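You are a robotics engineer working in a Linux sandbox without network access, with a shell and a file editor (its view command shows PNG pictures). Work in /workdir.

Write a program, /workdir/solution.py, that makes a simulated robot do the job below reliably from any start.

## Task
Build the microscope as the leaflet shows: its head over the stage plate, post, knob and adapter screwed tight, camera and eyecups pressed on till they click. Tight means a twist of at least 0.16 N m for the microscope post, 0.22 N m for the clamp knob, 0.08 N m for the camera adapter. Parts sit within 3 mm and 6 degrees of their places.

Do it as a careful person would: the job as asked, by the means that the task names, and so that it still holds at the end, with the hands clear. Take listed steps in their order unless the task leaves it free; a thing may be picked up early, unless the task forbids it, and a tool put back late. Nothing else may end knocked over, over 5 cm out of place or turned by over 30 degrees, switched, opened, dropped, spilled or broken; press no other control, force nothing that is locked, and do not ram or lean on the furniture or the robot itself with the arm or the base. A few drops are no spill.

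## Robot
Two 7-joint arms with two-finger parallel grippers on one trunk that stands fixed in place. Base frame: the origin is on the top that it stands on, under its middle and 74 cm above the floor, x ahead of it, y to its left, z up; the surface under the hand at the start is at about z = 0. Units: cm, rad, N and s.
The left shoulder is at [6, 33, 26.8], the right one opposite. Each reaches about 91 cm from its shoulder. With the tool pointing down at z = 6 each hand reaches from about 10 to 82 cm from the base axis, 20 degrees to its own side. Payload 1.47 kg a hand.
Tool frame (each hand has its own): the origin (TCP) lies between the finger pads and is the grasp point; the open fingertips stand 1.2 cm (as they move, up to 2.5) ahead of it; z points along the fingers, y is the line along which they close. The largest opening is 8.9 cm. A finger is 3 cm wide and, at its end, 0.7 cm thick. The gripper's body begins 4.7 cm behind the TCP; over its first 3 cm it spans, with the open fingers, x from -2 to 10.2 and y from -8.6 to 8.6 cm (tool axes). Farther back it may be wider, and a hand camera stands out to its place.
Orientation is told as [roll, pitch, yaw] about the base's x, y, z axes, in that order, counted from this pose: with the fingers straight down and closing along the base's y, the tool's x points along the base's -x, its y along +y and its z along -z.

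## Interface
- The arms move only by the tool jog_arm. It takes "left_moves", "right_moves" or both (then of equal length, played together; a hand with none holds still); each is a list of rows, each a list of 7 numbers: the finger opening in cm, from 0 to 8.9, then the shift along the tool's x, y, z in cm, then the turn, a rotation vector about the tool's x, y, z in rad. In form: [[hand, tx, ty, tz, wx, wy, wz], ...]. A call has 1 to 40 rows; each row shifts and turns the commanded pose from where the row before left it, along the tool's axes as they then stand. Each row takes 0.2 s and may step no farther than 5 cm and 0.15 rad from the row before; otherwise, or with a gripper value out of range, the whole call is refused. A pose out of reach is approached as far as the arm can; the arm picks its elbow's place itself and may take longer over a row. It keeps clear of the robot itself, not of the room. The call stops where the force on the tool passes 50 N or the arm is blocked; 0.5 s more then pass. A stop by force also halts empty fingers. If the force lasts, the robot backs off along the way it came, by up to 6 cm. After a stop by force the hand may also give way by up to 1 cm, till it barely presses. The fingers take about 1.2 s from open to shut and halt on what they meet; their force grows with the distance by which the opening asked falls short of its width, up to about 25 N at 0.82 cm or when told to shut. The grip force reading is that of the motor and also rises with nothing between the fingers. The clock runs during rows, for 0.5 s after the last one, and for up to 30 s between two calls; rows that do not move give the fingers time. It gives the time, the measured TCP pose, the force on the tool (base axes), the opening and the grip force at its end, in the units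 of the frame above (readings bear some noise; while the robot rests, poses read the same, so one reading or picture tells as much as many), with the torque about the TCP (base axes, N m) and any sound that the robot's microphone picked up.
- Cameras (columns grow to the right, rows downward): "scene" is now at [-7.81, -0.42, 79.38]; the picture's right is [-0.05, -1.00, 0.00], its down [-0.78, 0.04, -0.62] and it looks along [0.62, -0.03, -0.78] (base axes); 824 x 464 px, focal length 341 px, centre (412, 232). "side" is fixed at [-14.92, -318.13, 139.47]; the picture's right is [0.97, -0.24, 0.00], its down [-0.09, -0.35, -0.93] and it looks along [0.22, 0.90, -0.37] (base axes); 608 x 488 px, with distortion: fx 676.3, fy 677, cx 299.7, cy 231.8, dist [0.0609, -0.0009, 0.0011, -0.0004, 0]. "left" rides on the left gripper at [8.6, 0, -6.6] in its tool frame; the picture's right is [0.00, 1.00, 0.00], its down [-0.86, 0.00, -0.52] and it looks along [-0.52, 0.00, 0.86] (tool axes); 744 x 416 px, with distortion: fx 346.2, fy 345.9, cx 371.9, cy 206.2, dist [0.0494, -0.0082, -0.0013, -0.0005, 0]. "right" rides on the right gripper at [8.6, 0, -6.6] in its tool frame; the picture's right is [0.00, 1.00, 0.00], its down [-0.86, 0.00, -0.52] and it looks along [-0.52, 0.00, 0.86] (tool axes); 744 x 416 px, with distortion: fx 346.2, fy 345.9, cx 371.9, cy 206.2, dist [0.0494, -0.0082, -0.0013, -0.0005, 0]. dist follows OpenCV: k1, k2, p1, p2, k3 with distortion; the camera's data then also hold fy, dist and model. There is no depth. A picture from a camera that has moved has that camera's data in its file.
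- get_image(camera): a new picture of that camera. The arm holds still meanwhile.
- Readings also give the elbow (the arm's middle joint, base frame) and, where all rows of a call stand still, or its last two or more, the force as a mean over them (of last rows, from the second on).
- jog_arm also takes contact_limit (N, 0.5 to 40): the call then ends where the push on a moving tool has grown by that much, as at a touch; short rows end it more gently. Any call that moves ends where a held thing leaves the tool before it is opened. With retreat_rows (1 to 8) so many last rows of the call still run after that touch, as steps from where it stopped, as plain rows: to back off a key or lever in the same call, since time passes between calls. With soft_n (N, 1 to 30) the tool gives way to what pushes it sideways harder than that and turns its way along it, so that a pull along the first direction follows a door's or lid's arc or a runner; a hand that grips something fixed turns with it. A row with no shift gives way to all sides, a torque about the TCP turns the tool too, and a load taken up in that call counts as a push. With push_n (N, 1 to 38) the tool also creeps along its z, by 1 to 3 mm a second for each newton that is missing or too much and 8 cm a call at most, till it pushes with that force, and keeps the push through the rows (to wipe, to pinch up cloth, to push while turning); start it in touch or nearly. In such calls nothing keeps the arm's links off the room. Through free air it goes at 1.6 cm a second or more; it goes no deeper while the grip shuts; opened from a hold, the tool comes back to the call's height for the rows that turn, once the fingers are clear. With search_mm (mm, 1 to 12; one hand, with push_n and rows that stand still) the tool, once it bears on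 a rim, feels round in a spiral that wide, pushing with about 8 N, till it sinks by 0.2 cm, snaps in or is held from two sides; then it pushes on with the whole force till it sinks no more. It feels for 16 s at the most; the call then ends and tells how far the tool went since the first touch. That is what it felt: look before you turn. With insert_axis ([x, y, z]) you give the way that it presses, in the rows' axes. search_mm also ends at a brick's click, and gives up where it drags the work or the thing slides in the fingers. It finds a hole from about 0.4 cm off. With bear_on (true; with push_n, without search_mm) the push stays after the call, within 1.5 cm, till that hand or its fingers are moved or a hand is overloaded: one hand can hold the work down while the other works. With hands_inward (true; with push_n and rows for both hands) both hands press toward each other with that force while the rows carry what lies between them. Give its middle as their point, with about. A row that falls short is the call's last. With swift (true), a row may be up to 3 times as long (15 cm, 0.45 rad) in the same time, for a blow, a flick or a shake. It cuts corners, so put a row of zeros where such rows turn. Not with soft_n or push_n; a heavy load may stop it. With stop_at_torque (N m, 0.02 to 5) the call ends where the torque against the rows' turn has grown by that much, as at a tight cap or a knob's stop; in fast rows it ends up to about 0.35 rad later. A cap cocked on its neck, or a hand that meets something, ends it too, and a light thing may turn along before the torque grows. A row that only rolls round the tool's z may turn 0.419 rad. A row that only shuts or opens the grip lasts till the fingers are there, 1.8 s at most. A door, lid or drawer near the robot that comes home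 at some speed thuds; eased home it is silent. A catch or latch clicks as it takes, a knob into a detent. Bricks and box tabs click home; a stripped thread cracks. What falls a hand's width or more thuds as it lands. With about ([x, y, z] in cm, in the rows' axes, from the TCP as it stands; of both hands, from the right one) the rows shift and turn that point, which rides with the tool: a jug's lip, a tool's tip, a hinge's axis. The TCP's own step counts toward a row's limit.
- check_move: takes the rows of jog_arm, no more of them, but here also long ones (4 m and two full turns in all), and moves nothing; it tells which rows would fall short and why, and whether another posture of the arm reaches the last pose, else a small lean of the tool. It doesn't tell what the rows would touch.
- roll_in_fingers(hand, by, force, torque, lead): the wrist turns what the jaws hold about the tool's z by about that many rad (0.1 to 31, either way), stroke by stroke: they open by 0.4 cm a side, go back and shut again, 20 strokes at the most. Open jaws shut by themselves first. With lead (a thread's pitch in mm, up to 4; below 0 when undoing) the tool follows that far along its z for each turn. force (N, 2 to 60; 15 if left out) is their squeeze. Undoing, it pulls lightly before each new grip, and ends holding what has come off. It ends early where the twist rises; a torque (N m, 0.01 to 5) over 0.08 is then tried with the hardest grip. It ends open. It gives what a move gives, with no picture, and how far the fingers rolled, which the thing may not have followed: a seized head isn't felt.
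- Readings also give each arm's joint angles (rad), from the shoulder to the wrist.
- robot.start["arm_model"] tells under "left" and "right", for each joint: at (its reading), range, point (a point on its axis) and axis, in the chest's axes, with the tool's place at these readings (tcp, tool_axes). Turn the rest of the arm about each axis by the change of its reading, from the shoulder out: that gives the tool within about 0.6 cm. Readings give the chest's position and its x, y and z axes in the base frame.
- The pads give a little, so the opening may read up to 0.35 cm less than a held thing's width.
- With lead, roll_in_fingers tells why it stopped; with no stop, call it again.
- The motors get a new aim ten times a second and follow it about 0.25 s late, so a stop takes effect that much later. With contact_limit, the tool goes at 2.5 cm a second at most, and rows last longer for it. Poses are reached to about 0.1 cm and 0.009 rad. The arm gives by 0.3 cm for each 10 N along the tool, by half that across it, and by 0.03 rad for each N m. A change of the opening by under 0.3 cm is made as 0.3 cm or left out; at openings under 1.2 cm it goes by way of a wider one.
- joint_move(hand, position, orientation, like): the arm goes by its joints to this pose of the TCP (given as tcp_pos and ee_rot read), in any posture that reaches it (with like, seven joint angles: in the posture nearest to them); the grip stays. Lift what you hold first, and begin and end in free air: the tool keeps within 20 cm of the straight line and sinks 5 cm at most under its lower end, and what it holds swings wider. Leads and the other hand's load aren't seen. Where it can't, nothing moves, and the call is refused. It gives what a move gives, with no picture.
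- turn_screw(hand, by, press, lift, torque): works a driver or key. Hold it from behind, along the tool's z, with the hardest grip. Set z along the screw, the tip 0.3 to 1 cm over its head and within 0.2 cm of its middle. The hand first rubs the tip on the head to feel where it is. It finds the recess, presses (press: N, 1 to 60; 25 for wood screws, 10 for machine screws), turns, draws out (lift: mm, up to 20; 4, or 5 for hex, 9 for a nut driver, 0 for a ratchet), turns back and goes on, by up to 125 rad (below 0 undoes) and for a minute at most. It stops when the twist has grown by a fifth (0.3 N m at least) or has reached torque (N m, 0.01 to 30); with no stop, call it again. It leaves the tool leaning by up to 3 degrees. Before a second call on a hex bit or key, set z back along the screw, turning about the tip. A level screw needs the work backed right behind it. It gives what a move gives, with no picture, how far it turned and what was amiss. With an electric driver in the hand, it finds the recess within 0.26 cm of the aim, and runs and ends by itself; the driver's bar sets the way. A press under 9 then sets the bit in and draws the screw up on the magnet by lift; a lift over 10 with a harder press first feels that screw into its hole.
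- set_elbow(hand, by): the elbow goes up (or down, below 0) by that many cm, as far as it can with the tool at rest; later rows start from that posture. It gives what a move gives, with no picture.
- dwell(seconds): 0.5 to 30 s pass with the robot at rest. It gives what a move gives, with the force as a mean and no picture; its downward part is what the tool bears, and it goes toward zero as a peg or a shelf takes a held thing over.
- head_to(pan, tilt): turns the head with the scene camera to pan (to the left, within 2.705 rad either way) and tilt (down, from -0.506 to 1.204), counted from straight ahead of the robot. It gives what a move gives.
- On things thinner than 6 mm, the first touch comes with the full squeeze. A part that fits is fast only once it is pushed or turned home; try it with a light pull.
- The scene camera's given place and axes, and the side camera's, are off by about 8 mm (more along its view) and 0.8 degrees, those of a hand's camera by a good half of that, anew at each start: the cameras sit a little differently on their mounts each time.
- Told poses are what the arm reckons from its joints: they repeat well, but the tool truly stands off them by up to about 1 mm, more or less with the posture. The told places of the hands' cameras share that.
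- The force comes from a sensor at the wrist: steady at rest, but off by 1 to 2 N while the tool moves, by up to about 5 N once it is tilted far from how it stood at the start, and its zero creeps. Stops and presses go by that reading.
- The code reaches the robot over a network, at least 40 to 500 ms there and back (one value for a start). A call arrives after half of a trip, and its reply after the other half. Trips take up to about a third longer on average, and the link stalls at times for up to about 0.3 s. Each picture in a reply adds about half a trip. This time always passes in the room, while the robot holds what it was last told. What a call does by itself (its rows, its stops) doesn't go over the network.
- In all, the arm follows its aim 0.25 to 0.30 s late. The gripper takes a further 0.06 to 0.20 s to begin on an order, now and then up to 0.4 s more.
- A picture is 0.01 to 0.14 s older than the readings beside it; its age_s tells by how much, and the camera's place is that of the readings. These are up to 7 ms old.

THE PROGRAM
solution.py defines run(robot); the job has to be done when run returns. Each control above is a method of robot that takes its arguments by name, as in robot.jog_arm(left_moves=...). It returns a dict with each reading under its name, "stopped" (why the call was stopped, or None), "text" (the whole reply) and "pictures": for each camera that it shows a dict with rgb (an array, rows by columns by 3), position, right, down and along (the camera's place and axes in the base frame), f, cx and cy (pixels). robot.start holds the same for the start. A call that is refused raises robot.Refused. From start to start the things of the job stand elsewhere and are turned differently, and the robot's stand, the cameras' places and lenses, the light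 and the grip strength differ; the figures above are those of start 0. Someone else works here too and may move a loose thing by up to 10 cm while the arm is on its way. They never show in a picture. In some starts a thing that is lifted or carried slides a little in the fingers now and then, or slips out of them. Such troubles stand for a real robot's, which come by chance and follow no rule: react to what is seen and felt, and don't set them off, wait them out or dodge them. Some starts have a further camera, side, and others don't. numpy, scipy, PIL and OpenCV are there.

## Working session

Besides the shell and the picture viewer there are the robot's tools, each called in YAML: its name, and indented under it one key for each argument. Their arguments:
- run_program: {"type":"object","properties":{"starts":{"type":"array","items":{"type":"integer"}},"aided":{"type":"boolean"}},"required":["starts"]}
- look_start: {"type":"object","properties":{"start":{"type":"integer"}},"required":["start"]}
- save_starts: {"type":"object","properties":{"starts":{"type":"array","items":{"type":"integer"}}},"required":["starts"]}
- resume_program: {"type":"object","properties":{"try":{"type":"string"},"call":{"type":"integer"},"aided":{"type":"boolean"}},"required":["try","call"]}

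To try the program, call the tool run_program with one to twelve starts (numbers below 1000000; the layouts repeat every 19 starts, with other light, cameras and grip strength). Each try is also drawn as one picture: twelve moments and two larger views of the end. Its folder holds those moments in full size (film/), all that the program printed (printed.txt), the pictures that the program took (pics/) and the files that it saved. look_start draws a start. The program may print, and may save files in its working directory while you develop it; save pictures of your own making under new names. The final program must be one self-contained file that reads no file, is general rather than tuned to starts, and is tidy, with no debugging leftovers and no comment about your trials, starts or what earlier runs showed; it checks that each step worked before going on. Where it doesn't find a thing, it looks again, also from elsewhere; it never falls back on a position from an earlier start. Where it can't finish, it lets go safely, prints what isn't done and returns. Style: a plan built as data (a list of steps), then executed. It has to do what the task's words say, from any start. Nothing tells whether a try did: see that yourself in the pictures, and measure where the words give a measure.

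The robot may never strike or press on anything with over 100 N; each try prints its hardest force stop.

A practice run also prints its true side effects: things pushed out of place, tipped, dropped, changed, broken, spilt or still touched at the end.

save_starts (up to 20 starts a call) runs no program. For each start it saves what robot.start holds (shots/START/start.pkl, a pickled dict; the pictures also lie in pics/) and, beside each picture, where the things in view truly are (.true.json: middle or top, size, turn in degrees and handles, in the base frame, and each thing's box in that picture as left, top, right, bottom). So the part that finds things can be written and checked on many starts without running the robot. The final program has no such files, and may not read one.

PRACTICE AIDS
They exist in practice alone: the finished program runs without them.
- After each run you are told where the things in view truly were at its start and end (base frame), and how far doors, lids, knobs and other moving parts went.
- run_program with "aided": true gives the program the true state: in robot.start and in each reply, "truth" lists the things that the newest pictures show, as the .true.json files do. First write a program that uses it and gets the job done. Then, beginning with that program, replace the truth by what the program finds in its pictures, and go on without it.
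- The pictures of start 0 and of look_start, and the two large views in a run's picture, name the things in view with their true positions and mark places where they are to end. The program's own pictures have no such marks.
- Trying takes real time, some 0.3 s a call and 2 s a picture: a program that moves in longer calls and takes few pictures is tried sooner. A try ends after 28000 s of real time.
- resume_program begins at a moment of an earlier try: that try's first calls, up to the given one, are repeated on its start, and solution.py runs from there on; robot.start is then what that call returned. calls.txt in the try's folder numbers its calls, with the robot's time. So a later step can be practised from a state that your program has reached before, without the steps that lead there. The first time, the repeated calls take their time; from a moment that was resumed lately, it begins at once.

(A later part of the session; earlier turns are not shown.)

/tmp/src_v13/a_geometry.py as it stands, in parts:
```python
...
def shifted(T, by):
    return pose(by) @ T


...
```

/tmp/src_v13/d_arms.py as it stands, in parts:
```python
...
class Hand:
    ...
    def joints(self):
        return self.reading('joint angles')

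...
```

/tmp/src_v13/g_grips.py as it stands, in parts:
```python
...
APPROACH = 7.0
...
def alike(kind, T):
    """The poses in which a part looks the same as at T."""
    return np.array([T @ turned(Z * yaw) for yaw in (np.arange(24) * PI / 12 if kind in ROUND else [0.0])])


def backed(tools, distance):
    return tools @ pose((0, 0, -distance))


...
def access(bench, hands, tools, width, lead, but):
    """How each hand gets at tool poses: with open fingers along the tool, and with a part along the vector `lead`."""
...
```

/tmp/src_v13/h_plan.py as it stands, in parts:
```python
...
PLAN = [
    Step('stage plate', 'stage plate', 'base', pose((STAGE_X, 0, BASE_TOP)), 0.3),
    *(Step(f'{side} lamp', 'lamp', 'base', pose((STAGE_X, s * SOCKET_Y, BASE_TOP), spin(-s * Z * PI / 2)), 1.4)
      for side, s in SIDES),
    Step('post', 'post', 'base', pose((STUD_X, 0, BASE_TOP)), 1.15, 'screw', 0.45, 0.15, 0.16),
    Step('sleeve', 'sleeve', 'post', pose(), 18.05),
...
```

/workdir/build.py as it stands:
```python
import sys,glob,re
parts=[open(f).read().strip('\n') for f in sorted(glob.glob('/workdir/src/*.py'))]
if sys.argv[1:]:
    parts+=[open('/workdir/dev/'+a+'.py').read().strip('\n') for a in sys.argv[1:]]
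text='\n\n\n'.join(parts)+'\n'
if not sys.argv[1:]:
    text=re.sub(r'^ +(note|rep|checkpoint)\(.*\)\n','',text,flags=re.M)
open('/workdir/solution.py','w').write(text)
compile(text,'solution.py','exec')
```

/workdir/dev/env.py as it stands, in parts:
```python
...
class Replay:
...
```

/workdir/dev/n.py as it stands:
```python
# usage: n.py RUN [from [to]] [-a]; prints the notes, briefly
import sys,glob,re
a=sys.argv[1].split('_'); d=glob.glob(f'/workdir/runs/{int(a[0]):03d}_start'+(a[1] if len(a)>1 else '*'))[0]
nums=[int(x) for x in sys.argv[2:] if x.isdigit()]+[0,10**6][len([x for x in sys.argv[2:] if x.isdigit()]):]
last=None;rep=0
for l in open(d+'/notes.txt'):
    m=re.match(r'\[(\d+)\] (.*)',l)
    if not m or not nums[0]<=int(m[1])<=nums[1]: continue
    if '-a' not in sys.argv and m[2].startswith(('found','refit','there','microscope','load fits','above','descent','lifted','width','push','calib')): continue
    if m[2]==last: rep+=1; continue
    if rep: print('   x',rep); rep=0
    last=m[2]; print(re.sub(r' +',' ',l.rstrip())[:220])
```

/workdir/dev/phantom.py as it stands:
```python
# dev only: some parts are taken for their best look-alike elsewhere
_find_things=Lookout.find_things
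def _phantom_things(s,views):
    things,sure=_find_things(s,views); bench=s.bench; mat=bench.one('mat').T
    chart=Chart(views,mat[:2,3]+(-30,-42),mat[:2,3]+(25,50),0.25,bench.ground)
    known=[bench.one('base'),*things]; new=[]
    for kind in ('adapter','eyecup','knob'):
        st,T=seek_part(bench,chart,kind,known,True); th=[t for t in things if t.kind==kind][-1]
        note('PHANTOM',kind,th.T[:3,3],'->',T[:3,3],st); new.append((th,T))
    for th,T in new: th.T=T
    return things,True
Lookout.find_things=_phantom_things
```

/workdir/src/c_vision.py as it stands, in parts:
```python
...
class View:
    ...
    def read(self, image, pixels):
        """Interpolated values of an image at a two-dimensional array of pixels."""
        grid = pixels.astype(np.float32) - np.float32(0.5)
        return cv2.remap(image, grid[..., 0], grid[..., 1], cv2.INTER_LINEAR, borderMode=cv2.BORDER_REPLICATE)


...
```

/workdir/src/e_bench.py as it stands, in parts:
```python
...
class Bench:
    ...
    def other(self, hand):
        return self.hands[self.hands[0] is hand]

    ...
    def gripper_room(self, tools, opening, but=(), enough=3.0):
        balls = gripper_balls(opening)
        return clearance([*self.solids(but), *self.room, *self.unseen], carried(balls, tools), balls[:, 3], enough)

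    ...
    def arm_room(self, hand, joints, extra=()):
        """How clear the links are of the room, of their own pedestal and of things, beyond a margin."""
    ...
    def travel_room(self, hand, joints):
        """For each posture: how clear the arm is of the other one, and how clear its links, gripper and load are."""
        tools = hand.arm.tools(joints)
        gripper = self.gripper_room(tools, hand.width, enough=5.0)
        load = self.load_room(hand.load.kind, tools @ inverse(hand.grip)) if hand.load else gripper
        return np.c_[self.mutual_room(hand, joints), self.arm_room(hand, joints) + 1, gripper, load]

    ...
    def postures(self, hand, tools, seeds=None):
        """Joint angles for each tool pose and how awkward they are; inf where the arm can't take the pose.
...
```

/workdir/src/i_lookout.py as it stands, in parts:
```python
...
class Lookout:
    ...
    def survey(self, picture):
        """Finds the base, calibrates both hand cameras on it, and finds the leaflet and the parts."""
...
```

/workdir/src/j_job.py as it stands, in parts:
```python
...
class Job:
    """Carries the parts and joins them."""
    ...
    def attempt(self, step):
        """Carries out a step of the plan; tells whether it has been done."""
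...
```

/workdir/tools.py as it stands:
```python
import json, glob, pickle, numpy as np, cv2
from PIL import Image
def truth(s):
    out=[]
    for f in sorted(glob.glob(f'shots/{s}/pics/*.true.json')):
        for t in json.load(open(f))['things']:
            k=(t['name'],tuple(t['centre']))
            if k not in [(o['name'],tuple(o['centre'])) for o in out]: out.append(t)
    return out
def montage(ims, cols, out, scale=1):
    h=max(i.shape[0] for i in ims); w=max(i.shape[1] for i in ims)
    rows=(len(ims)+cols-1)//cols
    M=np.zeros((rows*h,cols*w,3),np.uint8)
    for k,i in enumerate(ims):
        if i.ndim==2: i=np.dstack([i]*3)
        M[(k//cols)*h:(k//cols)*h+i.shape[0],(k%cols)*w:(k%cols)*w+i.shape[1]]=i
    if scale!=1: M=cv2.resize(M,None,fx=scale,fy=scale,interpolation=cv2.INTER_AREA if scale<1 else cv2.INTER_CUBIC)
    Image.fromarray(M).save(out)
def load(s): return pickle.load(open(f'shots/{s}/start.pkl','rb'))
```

run_program:
  starts: [163,161,138]
  aided: true

```text
start 163: the program ran to its end; ended at 1861 s after 801 calls; force stops 0; side effects: none; picture: runs/053_start163/film.png
truly, at the start (base frame, cm): stage plate middle [32.5, 24.2, 0.4], turned -92.0 degrees; spot lamp middle [66.2, -12.0, 1.3], turned -138.0 degrees; spot lamp middle [67.5, -16.1, 1.4], turned -159.0 degrees; spacer sleeve middle [57.8, -11.1, 6.2], turned -18.0 degrees; focus arm middle [45.9, -13.5, 3.7], turned 90.0 degrees; microscope head middle [45.5, -25.4, 6.6], turned 174.0 degrees; eyepiece middle [41.5, 21.5, 3.2], turned 90.0 degrees; eyepiece middle [48.0, 21.5, 3.2], turned 90.0 degrees; microscope post middle [51.3, 15.2, 2.4], turned 90.0 degrees; clamp knob middle [61.3, 34.7, 1.5], turned 13.0 degrees; eyecup middle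 [54.7, 21.5, 1.5], turned 90.0 degrees; eyecup middle [60.5, 20.1, 1.5], turned -88.0 degrees; camera adapter middle [66.9, 12.1, 2.4], turned -60.0 degrees; microscope camera middle [50.0, 35.6, 2.3], turned -63.0 degrees; microscope leaflet middle [19.9, -3.5, 13.3], turned 79.0 degrees; microscope base middle [51.5, 2.0, 2.2], turned 90.0 degrees
truly, at the end (base frame, cm): stage plate middle [51.9, 2.0, 2.7], turned -122.0 degrees; spot lamp middle [52.0, -2.9, 6.1], turned 90.0 degrees; spot lamp middle [52.0, 7.0, 6.1], turned -90.0 degrees; spacer sleeve middle [43.5, 2.0, 7.8], turned 26.0 degrees; focus arm middle [48.4, 2.0, 16.3], turned 90.0 degrees; microscope head middle [54.1, 2.0, 17.0], turned 91.0 degrees; eyepiece middle [59.2, -1.0, 22.3], turned 178.0 degrees; eyepiece middle [59.2, 5.2, 22.3], turned 162.0 degrees; microscope post middle [43.6, 2.0, 11.4], turned 77.0 degrees; clamp knob middle [43.6, 2.0, 20.2], turned -139.0 degrees; eyecup middle [61.1, -1.0, 24.2], turned 81.0 degrees; eyecup middle [61.1, 5.2, 24.2], turned -88.0 degrees; camera adapter middle [51.9, 2.0, 21.8], turned 51.0 degrees; microscope camera middle [51.9, 2.0, 24.8], turned -146.0 degrees
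Setback with the camera adapter: the adapter lies elsewhere.
Setback with the right eyecup: the eyecup is not where it was.
Setback with the right eyecup: the eyecup has slipped.
The microscope is built.
cpu 303

start 161: the program ran to its end; ended at 1691 s after 787 calls; force stops 0; side effects: none; picture: runs/053_start161/film.png
truly, at the start (base frame, cm): stage plate middle [33.1, 35.9, 0.8], turned -29.0 degrees; spot lamp middle [62.3, -3.3, 1.2], turned 87.0 degrees; spot lamp middle [62.2, -24.5, 1.3], turned -37.0 degrees; spacer sleeve middle [56.3, -15.8, 6.2], turned 87.0 degrees; focus arm middle [40.9, -13.5, 3.7], turned 90.0 degrees; microscope head middle [40.2, -24.2, 6.6], turned 90.0 degrees; eyepiece middle [36.5, 21.5, 3.2], turned 90.0 degrees; eyepiece middle [42.7, 20.2, 3.2], turned -42.0 degrees; microscope post middle [46.2, 15.2, 2.4], turned 90.0 degrees; clamp knob middle [64.9, 7.5, 1.0], turned 138.0 degrees; eyecup middle [49.7, 21.5, 1.5], turned 90.0 degrees; eyecup middle [56.5, 21.5, 1.5], turned 90.0 degrees; camera adapter middle [54.6, 40.2, 1.9], turned 163.0 degrees; microscope camera middle [37.3, 26.9, 2.6], turned 17.0 degrees; microscope leaflet middle [19.6, -5.6, 13.3], turned 89.0 degrees; microscope base middle [46.5, 2.0, 2.2], turned 90.0 degrees
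truly, at the end (base frame, cm): stage plate middle [46.9, 2.0, 2.7], turned -133.0 degrees; spot lamp middle [46.9, 6.9, 6.1], turned -89.0 degrees; spot lamp middle [46.9, -3.0, 6.1], turned 91.0 degrees; spacer sleeve middle [38.5, 1.9, 7.8], turned 97.0 degrees; focus arm middle [43.4, 1.9, 16.3], turned 90.0 degrees; microscope head middle [49.1, 1.9, 17.0], turned 91.0 degrees; eyepiece middle [54.2, -1.1, 22.3], turned -158.0 degrees; eyepiece middle [54.1, 5.1, 22.3], turned 82.0 degrees; microscope post middle [38.5, 1.9, 11.4], turned 30.0 degrees; clamp knob middle [38.5, 1.9, 20.2], turned 94.0 degrees; eyecup middle [56.1, -1.1, 24.2], turned 103.0 degrees; eyecup middle [56.0, 5.1, 24.2], turned 93.0 degrees; camera adapter middle [46.8, 1.9, 21.8], turned 133.0 degrees; microscope camera middle [46.8, 1.9, 24.8], turned -27.0 degrees
Setback with the right lamp: the right hand finds no way with the lamp.
Setback with the right eyecup: the eyecup lies elsewhere.
The microscope is built.
cpu 281

start 138: the program ran to its end; ended at 1910 s after 841 calls; force stops 0; side effects: none; picture: runs/053_start138/film.png
truly, at the start (base frame, cm): stage plate middle [39.9, 20.4, 1.1], turned -103.0 degrees; spot lamp middle [62.9, -23.4, 1.5], turned 15.0 degrees; spot lamp middle [67.0, -29.9, 1.2], turned 105.0 degrees; spacer sleeve middle [57.8, -22.1, 6.2], turned -29.0 degrees; focus arm middle [45.9, -23.5, 3.7], turned 90.0 degrees; microscope head middle [39.1, -37.5, 6.6], turned -87.0 degrees; eyepiece middle [39.7, 12.3, 3.2], turned 140.0 degrees; eyepiece middle [48.0, 11.5, 3.2], turned 90.0 degrees; microscope post middle [51.3, 5.1, 2.4], turned 90.0 degrees; clamp knob middle [51.5, 31.1, 1.0], turned -125.0 degrees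; eyecup middle [54.7, 11.5, 1.5], turned 90.0 degrees; eyecup middle [61.5, 11.5, 1.5], turned 90.0 degrees; camera adapter middle [68.8, -7.0, 1.9], turned 100.0 degrees; microscope camera middle [60.1, 25.0, 2.4], turned -21.0 degrees; microscope base middle [51.5, -8.0, 2.2], turned 90.0 degrees; microscope leaflet middle [23.2, 0.3, 13.3], turned 89.0 degrees
truly, at the end (base frame, cm): stage plate middle [52.0, -8.1, 2.7], turned -136.0 degrees; spot lamp middle [52.1, -3.1, 6.1], turned -90.0 degrees; spot lamp middle [52.0, -13.0, 6.1], turned 90.0 degrees; spacer sleeve middle [43.6, -8.0, 7.8], turned -4.0 degrees; focus arm middle [48.5, -8.1, 16.3], turned 90.0 degrees; microscope head middle [54.2, -8.0, 17.0], turned 92.0 degrees; eyepiece middle [59.4, -10.9, 22.3], turned 11.0 degrees; eyepiece middle [59.2, -4.8, 22.3], turned 35.0 degrees; microscope post middle [43.6, -8.0, 11.4], turned 29.0 degrees; clamp knob middle [43.6, -8.0, 20.2], turned -176.0 degrees; eyecup middle [61.3, -10.9, 24.2], turned 116.0 degrees; eyecup middle [61.1, -4.7, 24.2], turned 89.0 degrees; camera adapter middle [52.0, -8.1, 21.8], turned 102.0 degrees; microscope camera middle [52.0, -8.1, 24.8], turned 161.0 degrees
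Setback with the post: the fingers missed the post.
Setback with the head: the head has slipped.
Setback with the head: the head is not where it was.
The microscope is built.
cpu 268
```

```bash
cd /workdir && python3 build.py; for s in 163 161 138; do echo == $s; grep -h "PHANTOM\|TROUBLE\|seek \|== camera adapter t\|== clamp knob t\|eyecup t" runs/053_start$s/notes.txt | cut -c1-150; done; python3 dev/n.py 53_161 | grep -B14 -A8 "finds no way" | cut -c1-160
```

```text
== 163
[45] PHANTOM adapter [66.45 12.    0.43] -> [ 22.92 -23.62   3.17] 0.35
[45] PHANTOM eyecup [54.81 21.6   0.65] -> [ 67.49 -13.27   1.2 ] 0.40
[45] PHANTOM knob [61.26 34.37  0.56] -> [61.47 35.04  2.24] 0.54
[339] == clamp knob t 775.10
[408] == camera adapter t 1068.80
[414] seek adapter [[ -0.46  -0.88  -0.12] /  [ 11.41 -33.01   1.71]] 0.30
[424] seek adapter [[ -0.09   0.96  -0.25] /  [ 10.65 -33.22   2.03]] 0.22
[448] seek adapter [[ 0.58  0.04  0.81] /  [65.58 11.77  0.78]] 0.33
[454] TROUBLE the adapter lies elsewhere None ['', '']
[632] == left eyecup t 1522.50
[671] == right eyecup t 1589.30
[679] seek eyecup [[ 0.89 -0.01 -0.46] /  [62.34 -3.56  3.66]] 0.36
[683] TROUBLE the eyecup is not where it was None ['snap', '']
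[689] seek eyecup [[-1.    0.01  0.03] /  [62.6  -4.91  3.92]] 0.33
[698] seek eyecup [[-0.01 -0.01  1.  ] /  [52.49  6.49  2.3 ]] 0.11
[703] seek eyecup [[-0.93 -0.37 -0.04] /  [52.47 -2.04  3.86]] 0.31
[729] seek eyecup [[-0.03  0.    1.  ] /  [54.68 21.48  0.68]] 0.40
[749] TROUBLE the eyecup has slipped stopped in row 7 (left hand): the held thing left the tool; the commanded pose is now the measured one ['', '']
== 161
[44] PHANTOM adapter [54.75 39.99  0.1 ] -> [70.29 -0.81  3.13] 0.08
[44] PHANTOM eyecup [49.86 21.39  0.77] -> [ 28.07 -20.93   1.73] 0.16
[44] PHANTOM knob [65.1   7.19 -0.05] -> [63.41  8.01  1.76] 0.05
[185] TROUBLE the right hand finds no way with the lamp None ['', '']
[367] == clamp knob t 774.40
[373] seek knob [[ 0.02  0.    1.  ] /  [64.98  7.34  0.  ]] 0.65
[466] == camera adapter t 1121.40
[471] seek adapter [[  1.    -0.    -0.07] /  [ 72.97 -12.9    1.57]] 0.20
[478] seek adapter [[  1.    -0.    -0.02] /  [ 68.02 -16.06   1.59]] 0.17
[503] seek adapter [[-0.01  0.    1.  ] /  [54.79 40.01  0.09]] 0.54
[617] seek eyepiece [[-0.51 -0.86 -0.01] /  [42.19 30.94  2.32]] 0.44
[642] == left eyecup t 1457.20
[679] == right eyecup t 1513.50
[686] seek eyecup [[  0.87  -0.48   0.07] /  [ 27.26 -20.05   1.56]] 0.22
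[694] seek eyecup [[ 0.    0.    1.  ] /  [15.36 -9.71  0.  ]] 0.00
[719] seek eyecup [[-0.03  0.03  1.  ] /  [49.8  21.32  0.9 ]] 0.46
[726] TROUBLE the eyecup lies elsewhere None ['snap', '']
== 138
[45] PHANTOM adapter [68.65 -7.11  0.12] -> [72.   -0.54  1.16] 0.22
[45] PHANTOM eyecup [54.7  11.61  0.62] -> [39.81 19.67  1.3 ] 0.13
[45] PHANTOM knob [51.63 31.11  0.21] -> [25.89 12.68  1.78] 0.00
[231] TROUBLE the fingers missed the post None ['', '']
[239] seek post [[-1.   -0.    0.01] /  [60.26  5.11  2.46]] 0.48
[362] == clamp knob t 783.80
[368] seek knob [[ 0.   -0.    1.  ] /  [31.48  3.74 -0.  ]] 0.01
[376] seek knob [[ 0.    0.    1.  ] /  [22.68  4.48  0.  ]] 0.00
[399] seek knob [[-0.01 -0.    1.  ] /  [51.66 31.1   0.28]] 0.58
[483] TROUBLE the head has slipped stopped (right hand): the held thing left the tool; the commanded pose is now the measured one ['', 'thud']
[495] seek head [[ -0.    -0.     1.  ] /  [ 44.82 -33.55   0.7 ]] 0.59
[504] TROUBLE the head is not where it was None ['', 'thud']
[510] seek head [[ -0.62  -0.62   0.48] /  [ 53.5  -25.54   2.92]] 0.58
[557] == camera adapter t 1341.50
[565] seek adapter [[-0.04 -0.01  1.  ] /  [68.66 -6.91  0.05]] 0.55
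[737] == left eyecup t 1725.90
[744] seek eyecup [[ 0.35 -0.87  0.36] /  [31.28 11.66  1.35]] 0.19
[752] seek eyecup [[-0.02  0.02  1.  ] /  [54.53 11.23  0.73]] 0.58
[795] == right eyecup t 1825.30
[129] load lamp [-0. 0. -0.] [-0. 0. 0.] sight 0.04 0.57
[129] sight [-0.13 -0.05 0.08] 0.54
[129] sight [ 0.01 -0.06 0.12] 0.51
[132] press [-0.05 -0.02 -0.05] [0.3 0.4 4.1] 1.20
[138] seated left lamp [0.01 0.01 0.07] [-0.94 1.33 -1.17] 0.61
[138] == right lamp t 289.10
[138] leg lamp 13.11 right 163 5.00 [ 49.94 -43.94 0.61] False
[147] leg lamp 11.62 right 161 3.00 [ 49.94 -43.94 0.61] False
[158] load lamp [-0.06 0.02 -0.08] [ 0. 0.04 -0. ] sight -0.05 0.52
[163] load lamp [0. 0.01 0. ] [ 0. 0.01 -0. ] sight -0.16 0.52
[166] put down [ 0.09 -0.02 -0.02] [-0.1 -0.3 2.5]
[168] leg lamp 3.24 right 6 0.00 [47.06 -4.53 2.38] True
[174] leg lamp 3.70 right 7 0.00 [47.06 -4.53 2.38] True
[185] load lamp [-0.08 0.04 -0.1 ] [-0. 0.03 -0. ] sight -0.06 0.62
[185] TROUBLE the right hand finds no way with the lamp None ['', '']
[188] load lamp [-0.02 -0.01 -0.02] [-0. 0.01 0. ] sight -0.09 0.67
[191] put down [ 0.15 0.04 -0.37] [-1.7 1.9 3.8]
[193] leg lamp 2.86 right 6 0.00 [47.06 -4.53 2.38] True
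[200] leg lamp 4.05 right 6 0.00 [47.06 -4.53 2.38] True
[209] load lamp [-0. 0.04 -0.1 ] [-0. 0.02 0. ] sight -0.28 0.38
[214] load lamp [0.04 0.02 0.05] [ 0. 0.02 -0. ] sight -0.22 0.49
[215] == right lamp hover t 416.70
[216] load lamp [ 0. -0. 0.01] [-0. 0. 0.] sight -0.21 0.49
```

View /workdir/runs/053_start163/film.png

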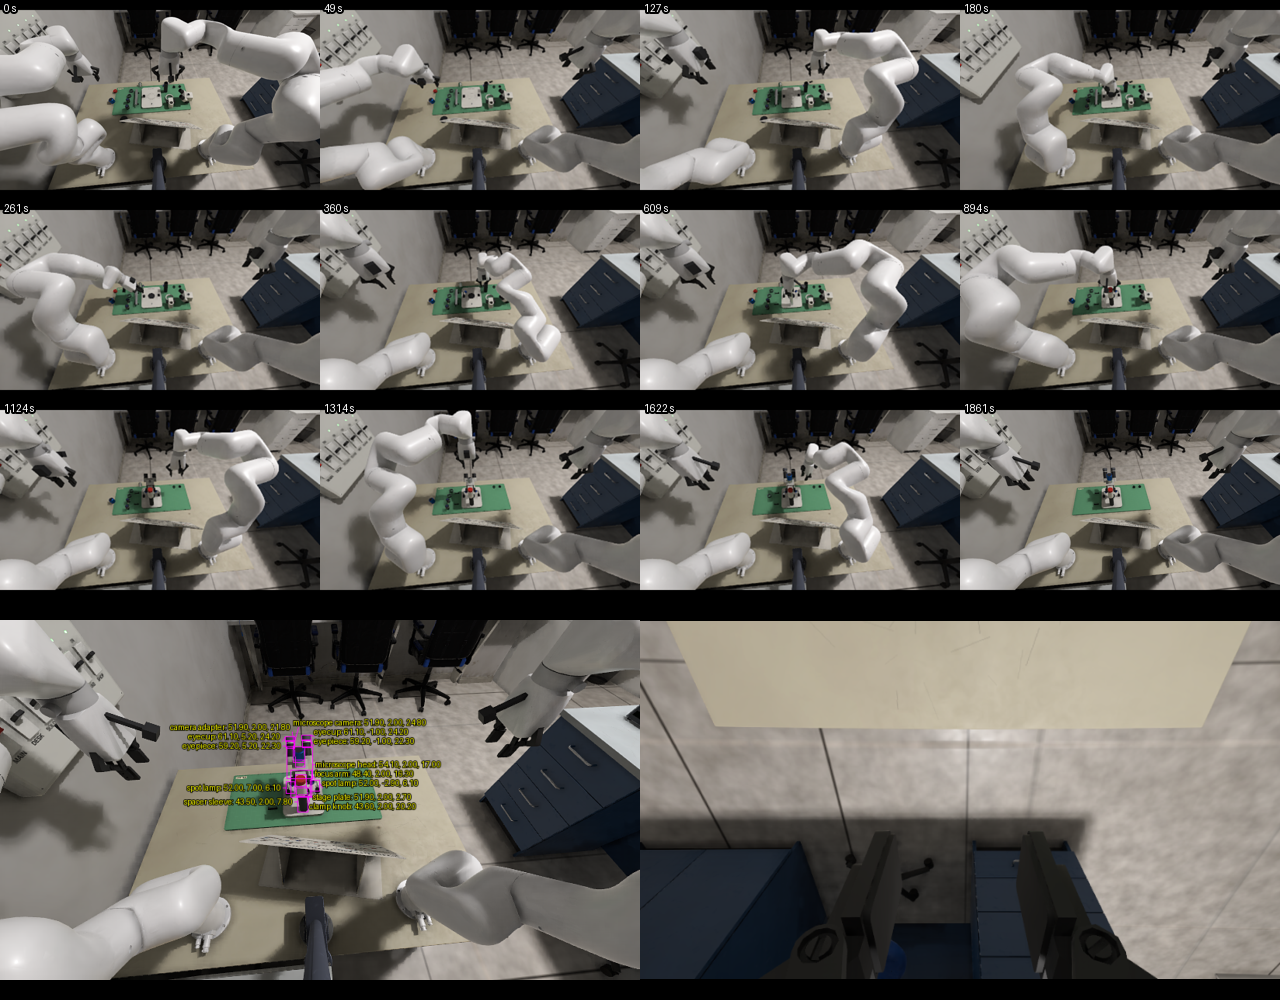

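```bash
cd /workdir && cat dev/tr.py | head -20; python3 dev/tr.py 53_161 'eyepiece' | cut -c1-160 | head -24; echo; python3 dev/tr.py 53_138 'head' | cut -c1-160 | head -24; echo; python3 dev/n.py 53_163 735 775 | cut -c1-170
```

```text
import pickle,sys,glob
a=sys.argv[1].split('_'); d=glob.glob(f'/workdir/runs/{int(a[0]):03d}_start'+(a[1] if len(a)>1 else '*'))[0]
log=pickle.load(open(d+'/log.pkl','rb')); names=sys.argv[2].split(','); lo=int(sys.argv[3]) if len(sys.argv)>3 else 0
last={}
for i,(n,a,r) in enumerate(log):
    if isinstance(r,dict) and r.get('truth') and i>=lo:
        for nm in names:
            cur=sorted((tuple(t['centre']),t['yaw'],t.get('tilt')) for t in r['truth'] if nm in t['name'])
            if cur and cur!=last.get(nm): print(i,n,nm,*cur); last[nm]=cur
0 start eyepiece ((36.5, 21.5, 3.2), 90.0, 0) ((42.7, 20.2, 3.2), -42.0, 0)
587 jog_arm eyepiece ((40.8, 29.0, 2.3), 150.0, 90) ((42.7, 20.2, 3.2), -42.0, 0)
590 jog_arm eyepiece ((40.8, 29.0, 2.3), 150.0, 90) ((42.6, 20.2, 8.2), -42.0, 0)
592 joint_move eyepiece ((40.8, 29.0, 2.3), 150.0, 90) ((42.7, 20.1, 24.2), -42.0, 0)
593 joint_move eyepiece ((40.8, 29.0, 2.3), 150.0, 90) ((47.2, 11.6, 29.2), 20.0, 20)
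594 joint_move eyepiece ((40.8, 29.0, 2.3), 150.0, 90) ((52.4, 5.0, 40.5), 83.0, 45)
595 joint_move eyepiece ((40.8, 29.0, 2.3), 150.0, 90) ((58.4, 5.0, 26.5), 82.0, 45)
597 jog_arm eyepiece ((40.8, 29.0, 2.3), 150.0, 90) ((56.5, 5.0, 24.7), 82.0, 45)
599 jog_arm eyepiece ((40.8, 29.0, 2.3), 150.0, 90) ((55.9, 5.0, 23.9), 82.0, 45)
600 jog_arm eyepiece ((40.8, 29.0, 2.3), 150.0, 90) ((55.3, 5.1, 23.4), 82.0, 45)
601 jog_arm eyepiece ((40.8, 29.0, 2.3), 150.0, 90) ((55.1, 5.1, 23.2), 82.0, 45)
602 jog_arm eyepiece ((40.8, 29.0, 2.3), 150.0, 90) ((54.9, 5.1, 22.9), 82.0, 45)
603 jog_arm eyepiece ((40.8, 29.0, 2.3), 150.0, 90) ((54.6, 5.1, 22.7), 82.0, 45)
604 jog_arm eyepiece ((40.8, 29.0, 2.3), 150.0, 90) ((54.3, 5.1, 22.4), 82.0, 45)
605 jog_arm eyepiece ((40.8, 29.0, 2.3), 150.0, 90) ((54.3, 5.1, 22.3), 81.0, 45)
624 jog_arm eyepiece ((40.8, 29.0, 2.2), 149.0, 90) ((54.3, 5.1, 22.3), 81.0, 45)
625 jog_arm eyepiece ((40.8, 29.0, 7.2), 149.0, 90) ((54.3, 5.1, 22.3), 81.0, 45)
627 joint_move eyepiece ((47.3, 22.0, 21.2), -168.0, 74) ((54.3, 5.1, 22.3), 81.0, 45)
628 joint_move eyepiece ((43.6, 9.1, 36.3), -140.0, 62) ((54.3, 5.1, 22.3), 81.0, 45)
629 joint_move eyepiece ((52.3, -1.2, 40.6), -159.0, 46) ((54.3, 5.1, 22.3), 81.0, 45)
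630 joint_move eyepiece ((54.3, 5.1, 22.3), 81.0, 45) ((58.3, -1.2, 26.5), -159.0, 46)
631 get_image eyepiece ((54.3, 5.1, 22.3), 81.0, 45) ((58.4, -1.1, 26.5), -159.0, 46)
632 jog_arm eyepiece ((54.3, 5.1, 22.3), 81.0, 45) ((56.4, -1.2, 24.7), -159.0, 45)
633 get_image eyepiece ((54.3, 5.1, 22.3), 81.0, 45) ((56.4, -1.1, 24.7), -159.0, 45)

0 start head ((39.1, -37.5, 6.6), -87.0, 0)
443 roll_in_fingers head ((39.1, -37.6, 6.6), -87.0, 0)
479 jog_arm head ((39.0, -37.5, 6.6), -87.0, 0)
480 jog_arm head ((39.1, -37.5, 11.5), -87.0, 0)
482 joint_move head ((39.1, -37.5, 19.5), -87.0, 0)
483 joint_move head ((43.1, -34.9, 6.6), -52.0, 0)
502 joint_move head ((48.0, -30.8, 3.8), -45.0, 61)
503 joint_move head ((49.1, -29.9, 3.8), -45.0, 61)
518 jog_arm head ((49.4, -29.8, 5.8), -45.0, 61)
519 get_image head ((49.4, -29.7, 5.8), -45.0, 61)
520 joint_move head ((55.0, -19.2, 20.8), 20.0, 51)
521 joint_move head ((54.8, -25.7, 34.0), 64.0, 17)
522 joint_move head ((55.7, -8.2, 21.4), 89.0, 22)
523 get_image head ((55.7, -8.2, 21.6), 89.0, 22)
524 jog_arm head ((55.8, -8.2, 19.2), 89.0, 21)
526 jog_arm head ((54.1, -8.2, 20.9), 89.0, 7)
527 jog_arm head ((54.1, -8.2, 20.6), 89.0, 7)
529 jog_arm head ((54.9, -8.0, 20.0), 90.0, 8)
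530 jog_arm head ((54.9, -8.0, 20.0), 90.0, 9)
532 jog_arm head ((54.9, -8.0, 19.7), 90.0, 8)
534 jog_arm head ((54.6, -8.0, 19.3), 91.0, 4)
535 jog_arm head ((54.6, -8.0, 19.3), 91.0, 5)
536 jog_arm head ((54.4, -8.1, 21.6), 90.0, 12)
538 jog_arm head ((54.0, -8.1, 21.0), 90.0, 6)

[737] leg eyecup 2.31 left 9 1.40 [60.52 -0.99 23.73] True
[749] STOP jog_arm stopped in row 7 (left hand): the held thing left the tool; the commanded pose is now the measured one
[749] TROUBLE the eyecup has slipped stopped in row 7 (left hand): the held thing left the tool; the commanded pose is now the measured one ['', '']
[755] put down [-0.06 -0.07 0.51] [-0.4 -0.1 2. ]
[757] leg eyecup 1.60 left 7 1.25 [60.52 -0.99 23.73] True
[766] leg eyecup 2.14 left 7 1.25 [60.52 -0.99 23.73] True
```

```bash
cd /workdir && python3 - <<'EOF'
import pickle,numpy as np
np.set_printoptions(precision=1,suppress=True,linewidth=200)
def show(run,a,b,name):
    log=pickle.load(open(f'runs/{run}/log.pkl','rb'))
    for i in range(a,b):
        n,k,r=log[i]
        if not isinstance(r,dict): print(i,n,'refused'); continue
        t=[(x['centre'],x.get('tilt')) for x in r.get('truth',[]) if name in x['name']]
        print(i,n,k.get('hand') or k.get('camera') or [x for x in k if 'moves' in x],'t',r['t'],'L',np.array(r['left_tcp_pos']),r['left_grip_width'],'R',np.array(r['right_tcp_pos']),r['right_grip_width'],t,r.get('heard') or '')
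show('053_start161',580,590,'eyepiece'); print()
show('053_start138',496,505,'head'); print()
show('053_start163',743,757,'eyecup')
EOF
python3 dev/n.py 53_138 505 558 | cut -c1-190
```

```text
[510] seek head [[ -0.62 -0.62 0.48] / [ 53.5 -25.54 2.92]] 0.58
[510] leg head 1.22 right 3 0.50 [51.96 -8.19 11.19] True
[519] load head [-0.04 0.02 -0.06] [-0. -0.01 0. ] sight 0.02 0.05
[523] load head [ 0.02 -0. 0.03] [-0. 0.01 0. ] sight 0.01 0.03
[524] == head hover t 1259.50
[525] load head [ 1.71 -0.02 2.78] [ 0. -0.37 0. ] sight 0.14 0.65
[525] sight [-0.05 0.04 -0.02] 0.53
[525] sight [-0.05 0.04 -0.03] 0.54
[528] press [ 0.13 -0.02 4.14] [ 0.3 0. -1.4] 5.81
[529] search it sank and bears again, or is held from two sides; the commanded pose is now the measured one [0.88 0.06 3.6 ] [ 2.2 0.7 -2.2] 5.81
[530] eased [0.9 0.05 3.58] [-0.2 0.8 -5.3] 5.81
[531] load head [0.13 0. 0.03] [-0. -0.14 0. ] sight -0.30 0.68
[531] looked [-0.21 -0.01 3.19] [-0.2 0.8 -5.3] 5.81
[533] press [-0.12 0.01 2.79] [-1.2 0.3 -3. ] 5.81
[534] search it sank and bears again, or is held from two sides; the commanded pose is now the measured one [-0.07 -0.01 2.3 ] [-0.7 1.9 -5.1] 5.81
[535] eased [-0.07 -0.01 2.29] [-1.3 1. -3.1] 5.81
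[537] load head [ 0.37 -0.02 -0.11] [-0.01 -0.12 -0. ] sight -0.41 0.61
[537] sight [-0.09 0.02 -0.01] 0.47
[537] sight [-0.09 0.02 -0.01] 0.54
[540] press [ 0.09 -0.04 4.15] [-0.1 0.5 -2.8] 5.81
[541] search it sank and bears again, or is held from two sides; the commanded pose is now the measured one [ 1.39 -0.02 2.8 ] [-1.7 1.1 -3.3] 5.81
[542] eased [ 1.38 -0.01 2.79] [-1.5 1. -4.4] 5.81
[543] load head [ 0.35 0. -0.04] [ 0. -0.18 0. ] sight -0.38 0.60
[543] looked [0.06 0.07 2.25] [-1.5 1. -4.4] 5.81
[545] press [0.09 0.07 2.17] [-2.1 0.7 -1.7] 5.81
[546] search it sank and bears again, or is held from two sides; the commanded pose is now the measured one [0.24 0.06 1.21] [-0.9 0.3 -2.6] 5.81
[547] eased [0.24 0.06 1.21] [-0.8 1.3 -2.9] 5.81
[557] seated head [-0.03 0.06 -0. ] [ 0.24 0.25 -1.32] 0.61
[557] == camera adapter t 1341.50
[557] leg adapter 18.80 left 7 8.00 [56.67 35.39 0.4 ] FalseTraceback (most recent call last):
  File "<stdin>", line 10, in <module>
  File "<stdin>", line 9, in show
KeyError: 't'
```

```bash
cd /workdir && cat > dev/t71.py <<'EOF'
import pickle,numpy as np,sys,glob
np.set_printoptions(precision=1,suppress=True,linewidth=200)
a=sys.argv[1].split('_'); d=glob.glob(f'/workdir/runs/{int(a[0]):03d}_start'+a[1])[0]
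log=pickle.load(open(d+'/log.pkl','rb')); name=sys.argv[4]
for i in range(int(sys.argv[2]),int(sys.argv[3])):
    n,k,r=log[i]
    if not isinstance(r,dict): print(i,n,'refused'); continue
    t=[(x['centre'],x.get('tilt')) for x in r.get('truth',[]) if name in x['name']]
    if 't' not in r: print(i,n,t); continue
    print(i,n,k.get('hand') or [x[:-6] for x in k if 'moves' in x],'t',r['t'],'L',np.array(r['left_tcp_pos']),r['left_grip_width'],'R',np.array(r['right_tcp_pos']),r['right_grip_width'],t,r.get('heard') or '')
EOF
python3 dev/t71.py 53_161 582 590 eyepiece; python3 dev/t71.py 53_138 498 505 head;  python3 dev/t71.py 53_138 512 521 head; python3 dev/t71.py 53_163 745 757 eyecup
```

```text
582 get_image [([36.5, 21.5, 3.2], 0), ([42.7, 20.2, 3.2], 0)]
583 jog_arm ['left'] t 1367.4 L [49.  23.8 12.9] 4.48 R [ 33.1 -49.9  42.1] 7.15 [([36.5, 21.5, 3.2], 0), ([42.7, 20.2, 3.2], 0)] 
584 joint_move left t 1368.9 L [48.6 18.6 10.6] 4.48 R [ 33.1 -50.   42.1] 7.15 [([36.5, 21.5, 3.2], 0), ([42.7, 20.2, 3.2], 0)] 
585 get_image [([36.5, 21.5, 3.2], 0), ([42.7, 20.2, 3.2], 0)]
586 jog_arm ['left'] t 1371.3 L [46.  19.3  8. ] 4.48 R [ 33.1 -49.9  42.1] 7.15 [([36.5, 21.5, 3.2], 0), ([42.7, 20.2, 3.2], 0)] 
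587 jog_arm ['left'] t 1373.6 L [43.6 19.9  5.6] 4.48 R [ 33.1 -49.9  42.1] 7.15 [([40.8, 29.0, 2.3], 90), ([42.7, 20.2, 3.2], 0)] 
588 get_image [([40.8, 29.0, 2.3], 90), ([42.7, 20.2, 3.2], 0)]
589 jog_arm ['left'] t 1375.2 L [43.6 19.9  5.6] 3.07 R [ 33.1 -49.9  42.1] 7.15 [([40.8, 29.0, 2.3], 90), ([42.7, 20.2, 3.2], 0)] 
498 joint_move right t 1212.2 L [33.  29.9 42. ] 4.93 R [ 47.5 -36.2  24.6] 8.87 [([43.1, -34.9, 6.6], 0)] 
499 joint_move right t 1214.3 L [33.  29.9 42. ] 4.93 R [ 51.7 -39.9  22.5] 8.87 [([43.1, -34.9, 6.6], 0)] 
500 get_image [([43.1, -34.9, 6.6], 0)]
501 jog_arm ['right'] t 1216.3 L [33.  29.9 42. ] 4.93 R [ 51.6 -39.9  22.5] 7.21 [([43.1, -34.9, 6.6], 0)] 
502 joint_move right t 1218.5 L [33.  29.9 42. ] 4.93 R [ 49.  -36.4  18.9] 7.21 [([48.0, -30.8, 3.8], 61)] 
503 joint_move right t 1220.7 L [33.  29.9 42. ] 4.93 R [ 45.2 -33.2  15.2] 7.21 [([49.1, -29.9, 3.8], 61)] 
504 get_image [([49.1, -29.9, 3.8], 61)]
512 joint_move right t 1234.8 L [33.  29.9 42. ] 4.93 R [ 45.6 -33.5  20.2] 7.21 [([49.1, -29.9, 3.8], 61)] 
513 joint_move right t 1236.2 L [33.  29.9 42. ] 4.93 R [ 45.6 -33.4  12.2] 7.21 [([49.1, -29.9, 3.8], 61)] 
514 get_image [([49.1, -29.9, 3.8], 61)]
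515 jog_arm ['right'] t 1238.9 L [33.  29.9 42. ] 4.93 R [ 47.6 -31.4  10. ] 7.21 [([49.1, -29.9, 3.8], 61)] 
516 jog_arm ['right'] t 1241.0 L [33.  29.9 42. ] 4.93 R [ 49.5 -29.8   7.6] 7.21 [([49.1, -29.9, 3.8], 61)] 
517 jog_arm ['right'] t 1243.0 L [33.  29.9 42. ] 4.93 R [ 49.4 -29.8   7.6] 5.81 [([49.1, -29.9, 3.8], 61)] 
518 jog_arm ['right'] t 1245.8 L [33.  29.9 42. ] 4.93 R [ 49.4 -29.8  12.6] 5.81 [([49.4, -29.8, 5.8], 61)] 
519 get_image [([49.4, -29.7, 5.8], 61)]
520 joint_move right t 1251.0 L [33.  29.9 42. ] 4.93 R [ 52.3 -18.5  26.9] 5.81 [([55.0, -19.2, 20.8], 51)] 
745 jog_arm ['left'] t 1762.3 L [50.2 22.6  4.8] 4.83 R [ 33. -50.  42.] 4.88 [([54.7, 21.5, 1.5], 0), ([61.1, 5.2, 24.2], 45)] 
746 jog_arm ['left'] t 1764.6 L [53.2 21.9  3.2] 4.83 R [ 33. -50.  42.] 4.88 [([54.7, 21.5, 1.5], 0), ([61.1, 5.2, 24.2], 45)] 
747 get_image [([54.7, 21.5, 1.5], 0), ([61.1, 5.2, 24.2], 45)]
748 jog_arm ['left'] t 1766.7 L [53.2 21.9  3.3] 2.56 R [ 33. -50.  42.] 4.88 [([54.7, 21.5, 1.5], 0), ([61.1, 5.2, 24.2], 45)] 
749 jog_arm ['left'] t 1769.8 L [53.2 21.9  8.1] 2.53 R [ 33. -50.  42.] 4.88 [([54.7, 21.4, 5.9], 1), ([61.1, 5.2, 24.2], 45)] 
750 jog_arm ['left'] t 1772.7 L [53.2 21.9  8.1] 1.73 R [ 33. -50.  42.] 4.88 [([54.7, 21.4, 5.7], 1), ([61.1, 5.2, 24.2], 45)] 
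751 joint_move left t 1775.0 L [56.2 26.   8.8] 1.73 R [ 33. -50.  42.] 4.88 [([57.4, 26.0, 6.1], 3), ([61.1, 5.2, 24.2], 45)] 
752 get_image [([57.4, 26.0, 6.1], 3), ([61.1, 5.2, 24.2], 45)]
753 jog_arm ['left'] t 1778.1 L [56.2 25.8  4.1] 1.73 R [ 33. -50.  42.] 4.88 [([57.4, 25.8, 1.6], 3), ([61.1, 5.2, 24.2], 45)] 
754 jog_arm ['left'] t 1779.5 L [56.2 25.9  4.1] 1.73 R [ 33. -50.  42.] 4.88 [([57.4, 25.9, 1.5], 3), ([61.1, 5.2, 24.2], 45)] 
755 jog_arm ['left'] t 1780.9 L [56.2 25.9  4.1] 1.73 R [ 33. -50.  42.] 4.88 [([57.4, 25.9, 1.5], 3), ([61.1, 5.2, 24.2], 45)] 
756 jog_arm ['left'] t 1782.6 L [56.2 25.9  4. ] 4.8 R [ 33. -50.  42.] 4.88 [([57.3, 25.9, 1.5], 0), ([61.1, 5.2, 24.2], 45)] 
```

```bash
cd /workdir && cat dev/t70.py; grep -l "finds no way" runs/0[3-5]*/notes.txt runs/0[3-5]*/printed.txt 2>/dev/null | sed 's/\/[a-z]*.txt//' | sort -u | tr '\n' ' '
```

```text
from env import *
import env
run,check=sys.argv[1:3]
r=Replay(run); 
class Stop(BaseException): pass
env.note=lambda *a:None
old=Job.come_near
def come_near(s,hand,thing,T,grip,width,lead):
    try: return old(s,hand,thing,T,grip,width,lead)
    except NoWay:
        poses=alike(thing.kind,T); b=s.bench; tools=poses@grip
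        [res]=access(b,[hand],tools,width,lead,[thing]); print('call',r.n,'cost',res.cost)
        print('shut room',b.gripper_room(tools,width,[thing])); print('grip',grip[:3,3],grip[:3,2],'T',T[:3,3])
        print('open',b.gripper_room(tools,width+0.8,[thing])); print('lead',b.gripper_room(shifted(tools,lead),width,[thing]))
        print('post',b.postures(hand,tools)[1])
        j=res.shut_joints if hand.load else res.open_joints; ok=np.isfinite(res.cost)
        if ok.any(): print('travel room',b.travel_room(hand,j[ok]),'now',b.travel_room(hand,hand.joints[None]))
        raise Stop
Job.come_near=come_near
job=Job(r)
try:
    job.lookout.survey(r.start['pictures']['scene'])
    for step in PLAN: job.attempt(step)
except Stop: pass
runs/031_start78 runs/031_start79 runs/032_start81 runs/033_start118 runs/034_start118 runs/044_start138 runs/051_start148 runs/051_start155 runs/051_start161 runs/053_start161 
```

```bash
cd /workdir/dev && cat > t72.py <<'EOF'
from env import *
import env
run=sys.argv[1]
r=Replay(run)
class Stop(BaseException): pass
env.note=lambda *a:None
exec(open('/workdir/dev/phantom.py').read(),env.__dict__) if len(sys.argv)>2 else None
old=Job.come_near
def come_near(s,hand,thing,T,grip,width,lead):
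    try: return old(s,hand,thing,T,grip,width,lead)
    except NoWay:
        poses=alike(thing.kind,T); b=s.bench; tools=poses@grip
        [res]=access(b,[hand],tools,width,lead,[thing]); print('call',r.n,'cost',res.cost)
        for o in (width,width+0.8,width+1.4): print('open',o,[float(b.gripper_room(backed(tools,d),o,[thing])[0].round(2)) for d in (0,1,2.2,4,7)])
        print('lead',[float(b.gripper_room(shifted(tools,lead*k),width,[thing])[0].round(2)) for k in (0,.25,.5,.75,1)])
        q,c=b.postures(hand,tools); print('post',q,c,b.arm_room(hand,q,b.other(hand).berth))
        for t in (backed(tools,APPROACH),shifted(tools,lead)):
            q2,c=b.postures(hand,t,q); print('post',q2,c,b.arm_room(hand,q2,b.other(hand).berth),b.arm_room(hand,q2))
        j=res.shut_joints if hand.load else res.open_joints; ok=np.isfinite(res.cost)
        if ok.any(): print('travel room',b.travel_room(hand,j[ok]),'now',b.travel_room(hand,hand.joints[None]))
        raise Stop
Job.come_near=come_near
job=Job(r)
try:
    job.lookout.survey(r.start['pictures']['scene'])
    for step in PLAN: job.attempt(step)
except Stop: pass
EOF
time python3 t72.py 53_161 p
```

```text
call 185 cost [inf]
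open 1.17 [0.13, 1.11, 2.3, 1.98, 0.93]
open 1.97 [0.34, 1.19, 2.34, 1.98, 0.93]
open 2.57 [0.51, 1.33, 2.43, 1.98, 0.93]
lead [0.13, 1.1, 2.37, 3.0, 3.0]
post [[ 0.78  0.23  0.    2.44 -1.86  0.58 -0.63]] [1.04] [2.24]
post [[ 0.89 -0.01  0.    2.59 -1.62  0.62 -0.8 ]] [inf] [-0.22] [-0.22]
post [[ 0.77  0.07  0.    2.48 -1.68  0.55 -0.86]] [0.96] [4.09] [4.09]
real	1m16.822s
user	1m18.181s
sys	0m0.472s
```

```bash
cd /workdir && python3 build.py && python3 dev/lint.py; cp -r src /tmp/src_v14; cp solution.py /tmp/solution_v14.py; md5sum solution.py; diff /tmp/solution_v13.py solution.py; cat > dev/end.py <<'EOF'
# checks the end state from pasted truth lines:  end.py < text
EOF
ls runs/053_start163
```

```text
unused global _
UNDEFINED move {'stride'}
2540 lines; 0 over 120
b6ade952a119b4f0e3f1ae5bf6e17108  solution.py
275a276
>     It is `proven` once it has been held, or nothing on the bench looks more like it.
285a287
>     proven: bool = False
340a343,346
>     def shift(self, by):
>         self.told, self.T, self.tool = (shifted(T, by) for T in (self.told, self.T, self.tool))
>         self.eye, self.screens = self.T[:3, 3], [s.moved(pose(by)) for s in self.screens]
> 
943a950,952
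>     def hand_near(self, thing):
>         return self.hands[0 if thing.T[1, 3] > 0 else 1]
> 
1349,1350c1358,1359
< def find_part(bench, chart, kind, known, upset=False):
<     """Seeks a part as it was laid out, and in any pose if that fails or it is known to be upset."""
---
> def find_part(bench, chart, kind, known, upset=False, enough=WELL_SEEN):
>     """Seeks a part as it was laid out, and in any pose if it isn't seen well enough so or is known to be upset."""
1352c1361
<     if laid[0] >= WELL_SEEN + 0.1 * (kind == 'lamp'):
---
>     if laid[0] >= (WELL_SEEN + 0.1 if kind == 'lamp' else enough):
1906c1915
<             found.append(find_part(bench, chart, kind, known))
---
>             found.append(find_part(bench, chart, kind, known, enough=SEEN))
1908c1917
<         return known[1:], min(strength for strength, _ in found) >= SEEN
---
>         return known[1:], min(strength for strength, _ in found) >= SEEN + 0.05
1918a1928,1929
>             for view in base_views:
>                 view.shift(hand.bias)
1976a1988,2001
>     def weigh_rival(self, hand, thing, strength):
>         """Seeks a faintly seen part elsewhere too, and takes that for it which looks more like it from close by."""
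>         bench, rival = self.bench, Thing(thing.kind, thing.T)
>         bench.things.append(rival)
>         thing.proven = True
>         with suppress(Trouble):
>             self.find_again(rival, hand)
>             bench.give_way_to(bench.hand_near(rival))
>             thing.proven = self.refit(rival, self.look_twice(bench.hand_near(rival), rival)) < strength + 0.08
>         bench.things.remove(rival)
>         if not thing.proven:
>             thing.T, thing.failed, thing.missed = rival.T, [], []
>             raise Trouble(f'the {thing.kind} lies elsewhere')
> 
1984,1985c2009,2010
<             strength = self.refit(thing, views)
<             if strength < (PLAINLY_SEEN if thing.upset else WELL_SEEN) and not thing.sunk:
---
>             strength, enough = self.refit(thing, views), PLAINLY_SEEN if thing.upset else WELL_SEEN
>             if strength < enough and not thing.sunk:
1989a2015,2016
>             if SEEN <= strength < enough and not thing.proven:
>                 self.weigh_rival(hand, thing, strength)
2140c2167
<                 hand.load, hand.grip, thing.missed = thing, grip.closed.T @ pose(miss * (1, 0, 1)), []
---
>                 hand.load, hand.grip = thing, grip.closed.T @ pose(miss * (1, 0, 1))
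2141a2169
>                 thing.missed, thing.proven = [], True
2365a2394,2395
>                         for thing in things:
>                             thing.failed.append((None, None))
2367c2397
<                     leg = Leg(np.inf, unsure[0], min(self.hands, key=lambda h: -h.outward * unsure[0].T[1, 3]))
---
>                     leg = Leg(np.inf, unsure[0], bench.hand_near(unsure[0]))
calls.txt
check.pkl
film
film.png
log.pkl
notes.txt
pics
printed.txt
solution.py
```

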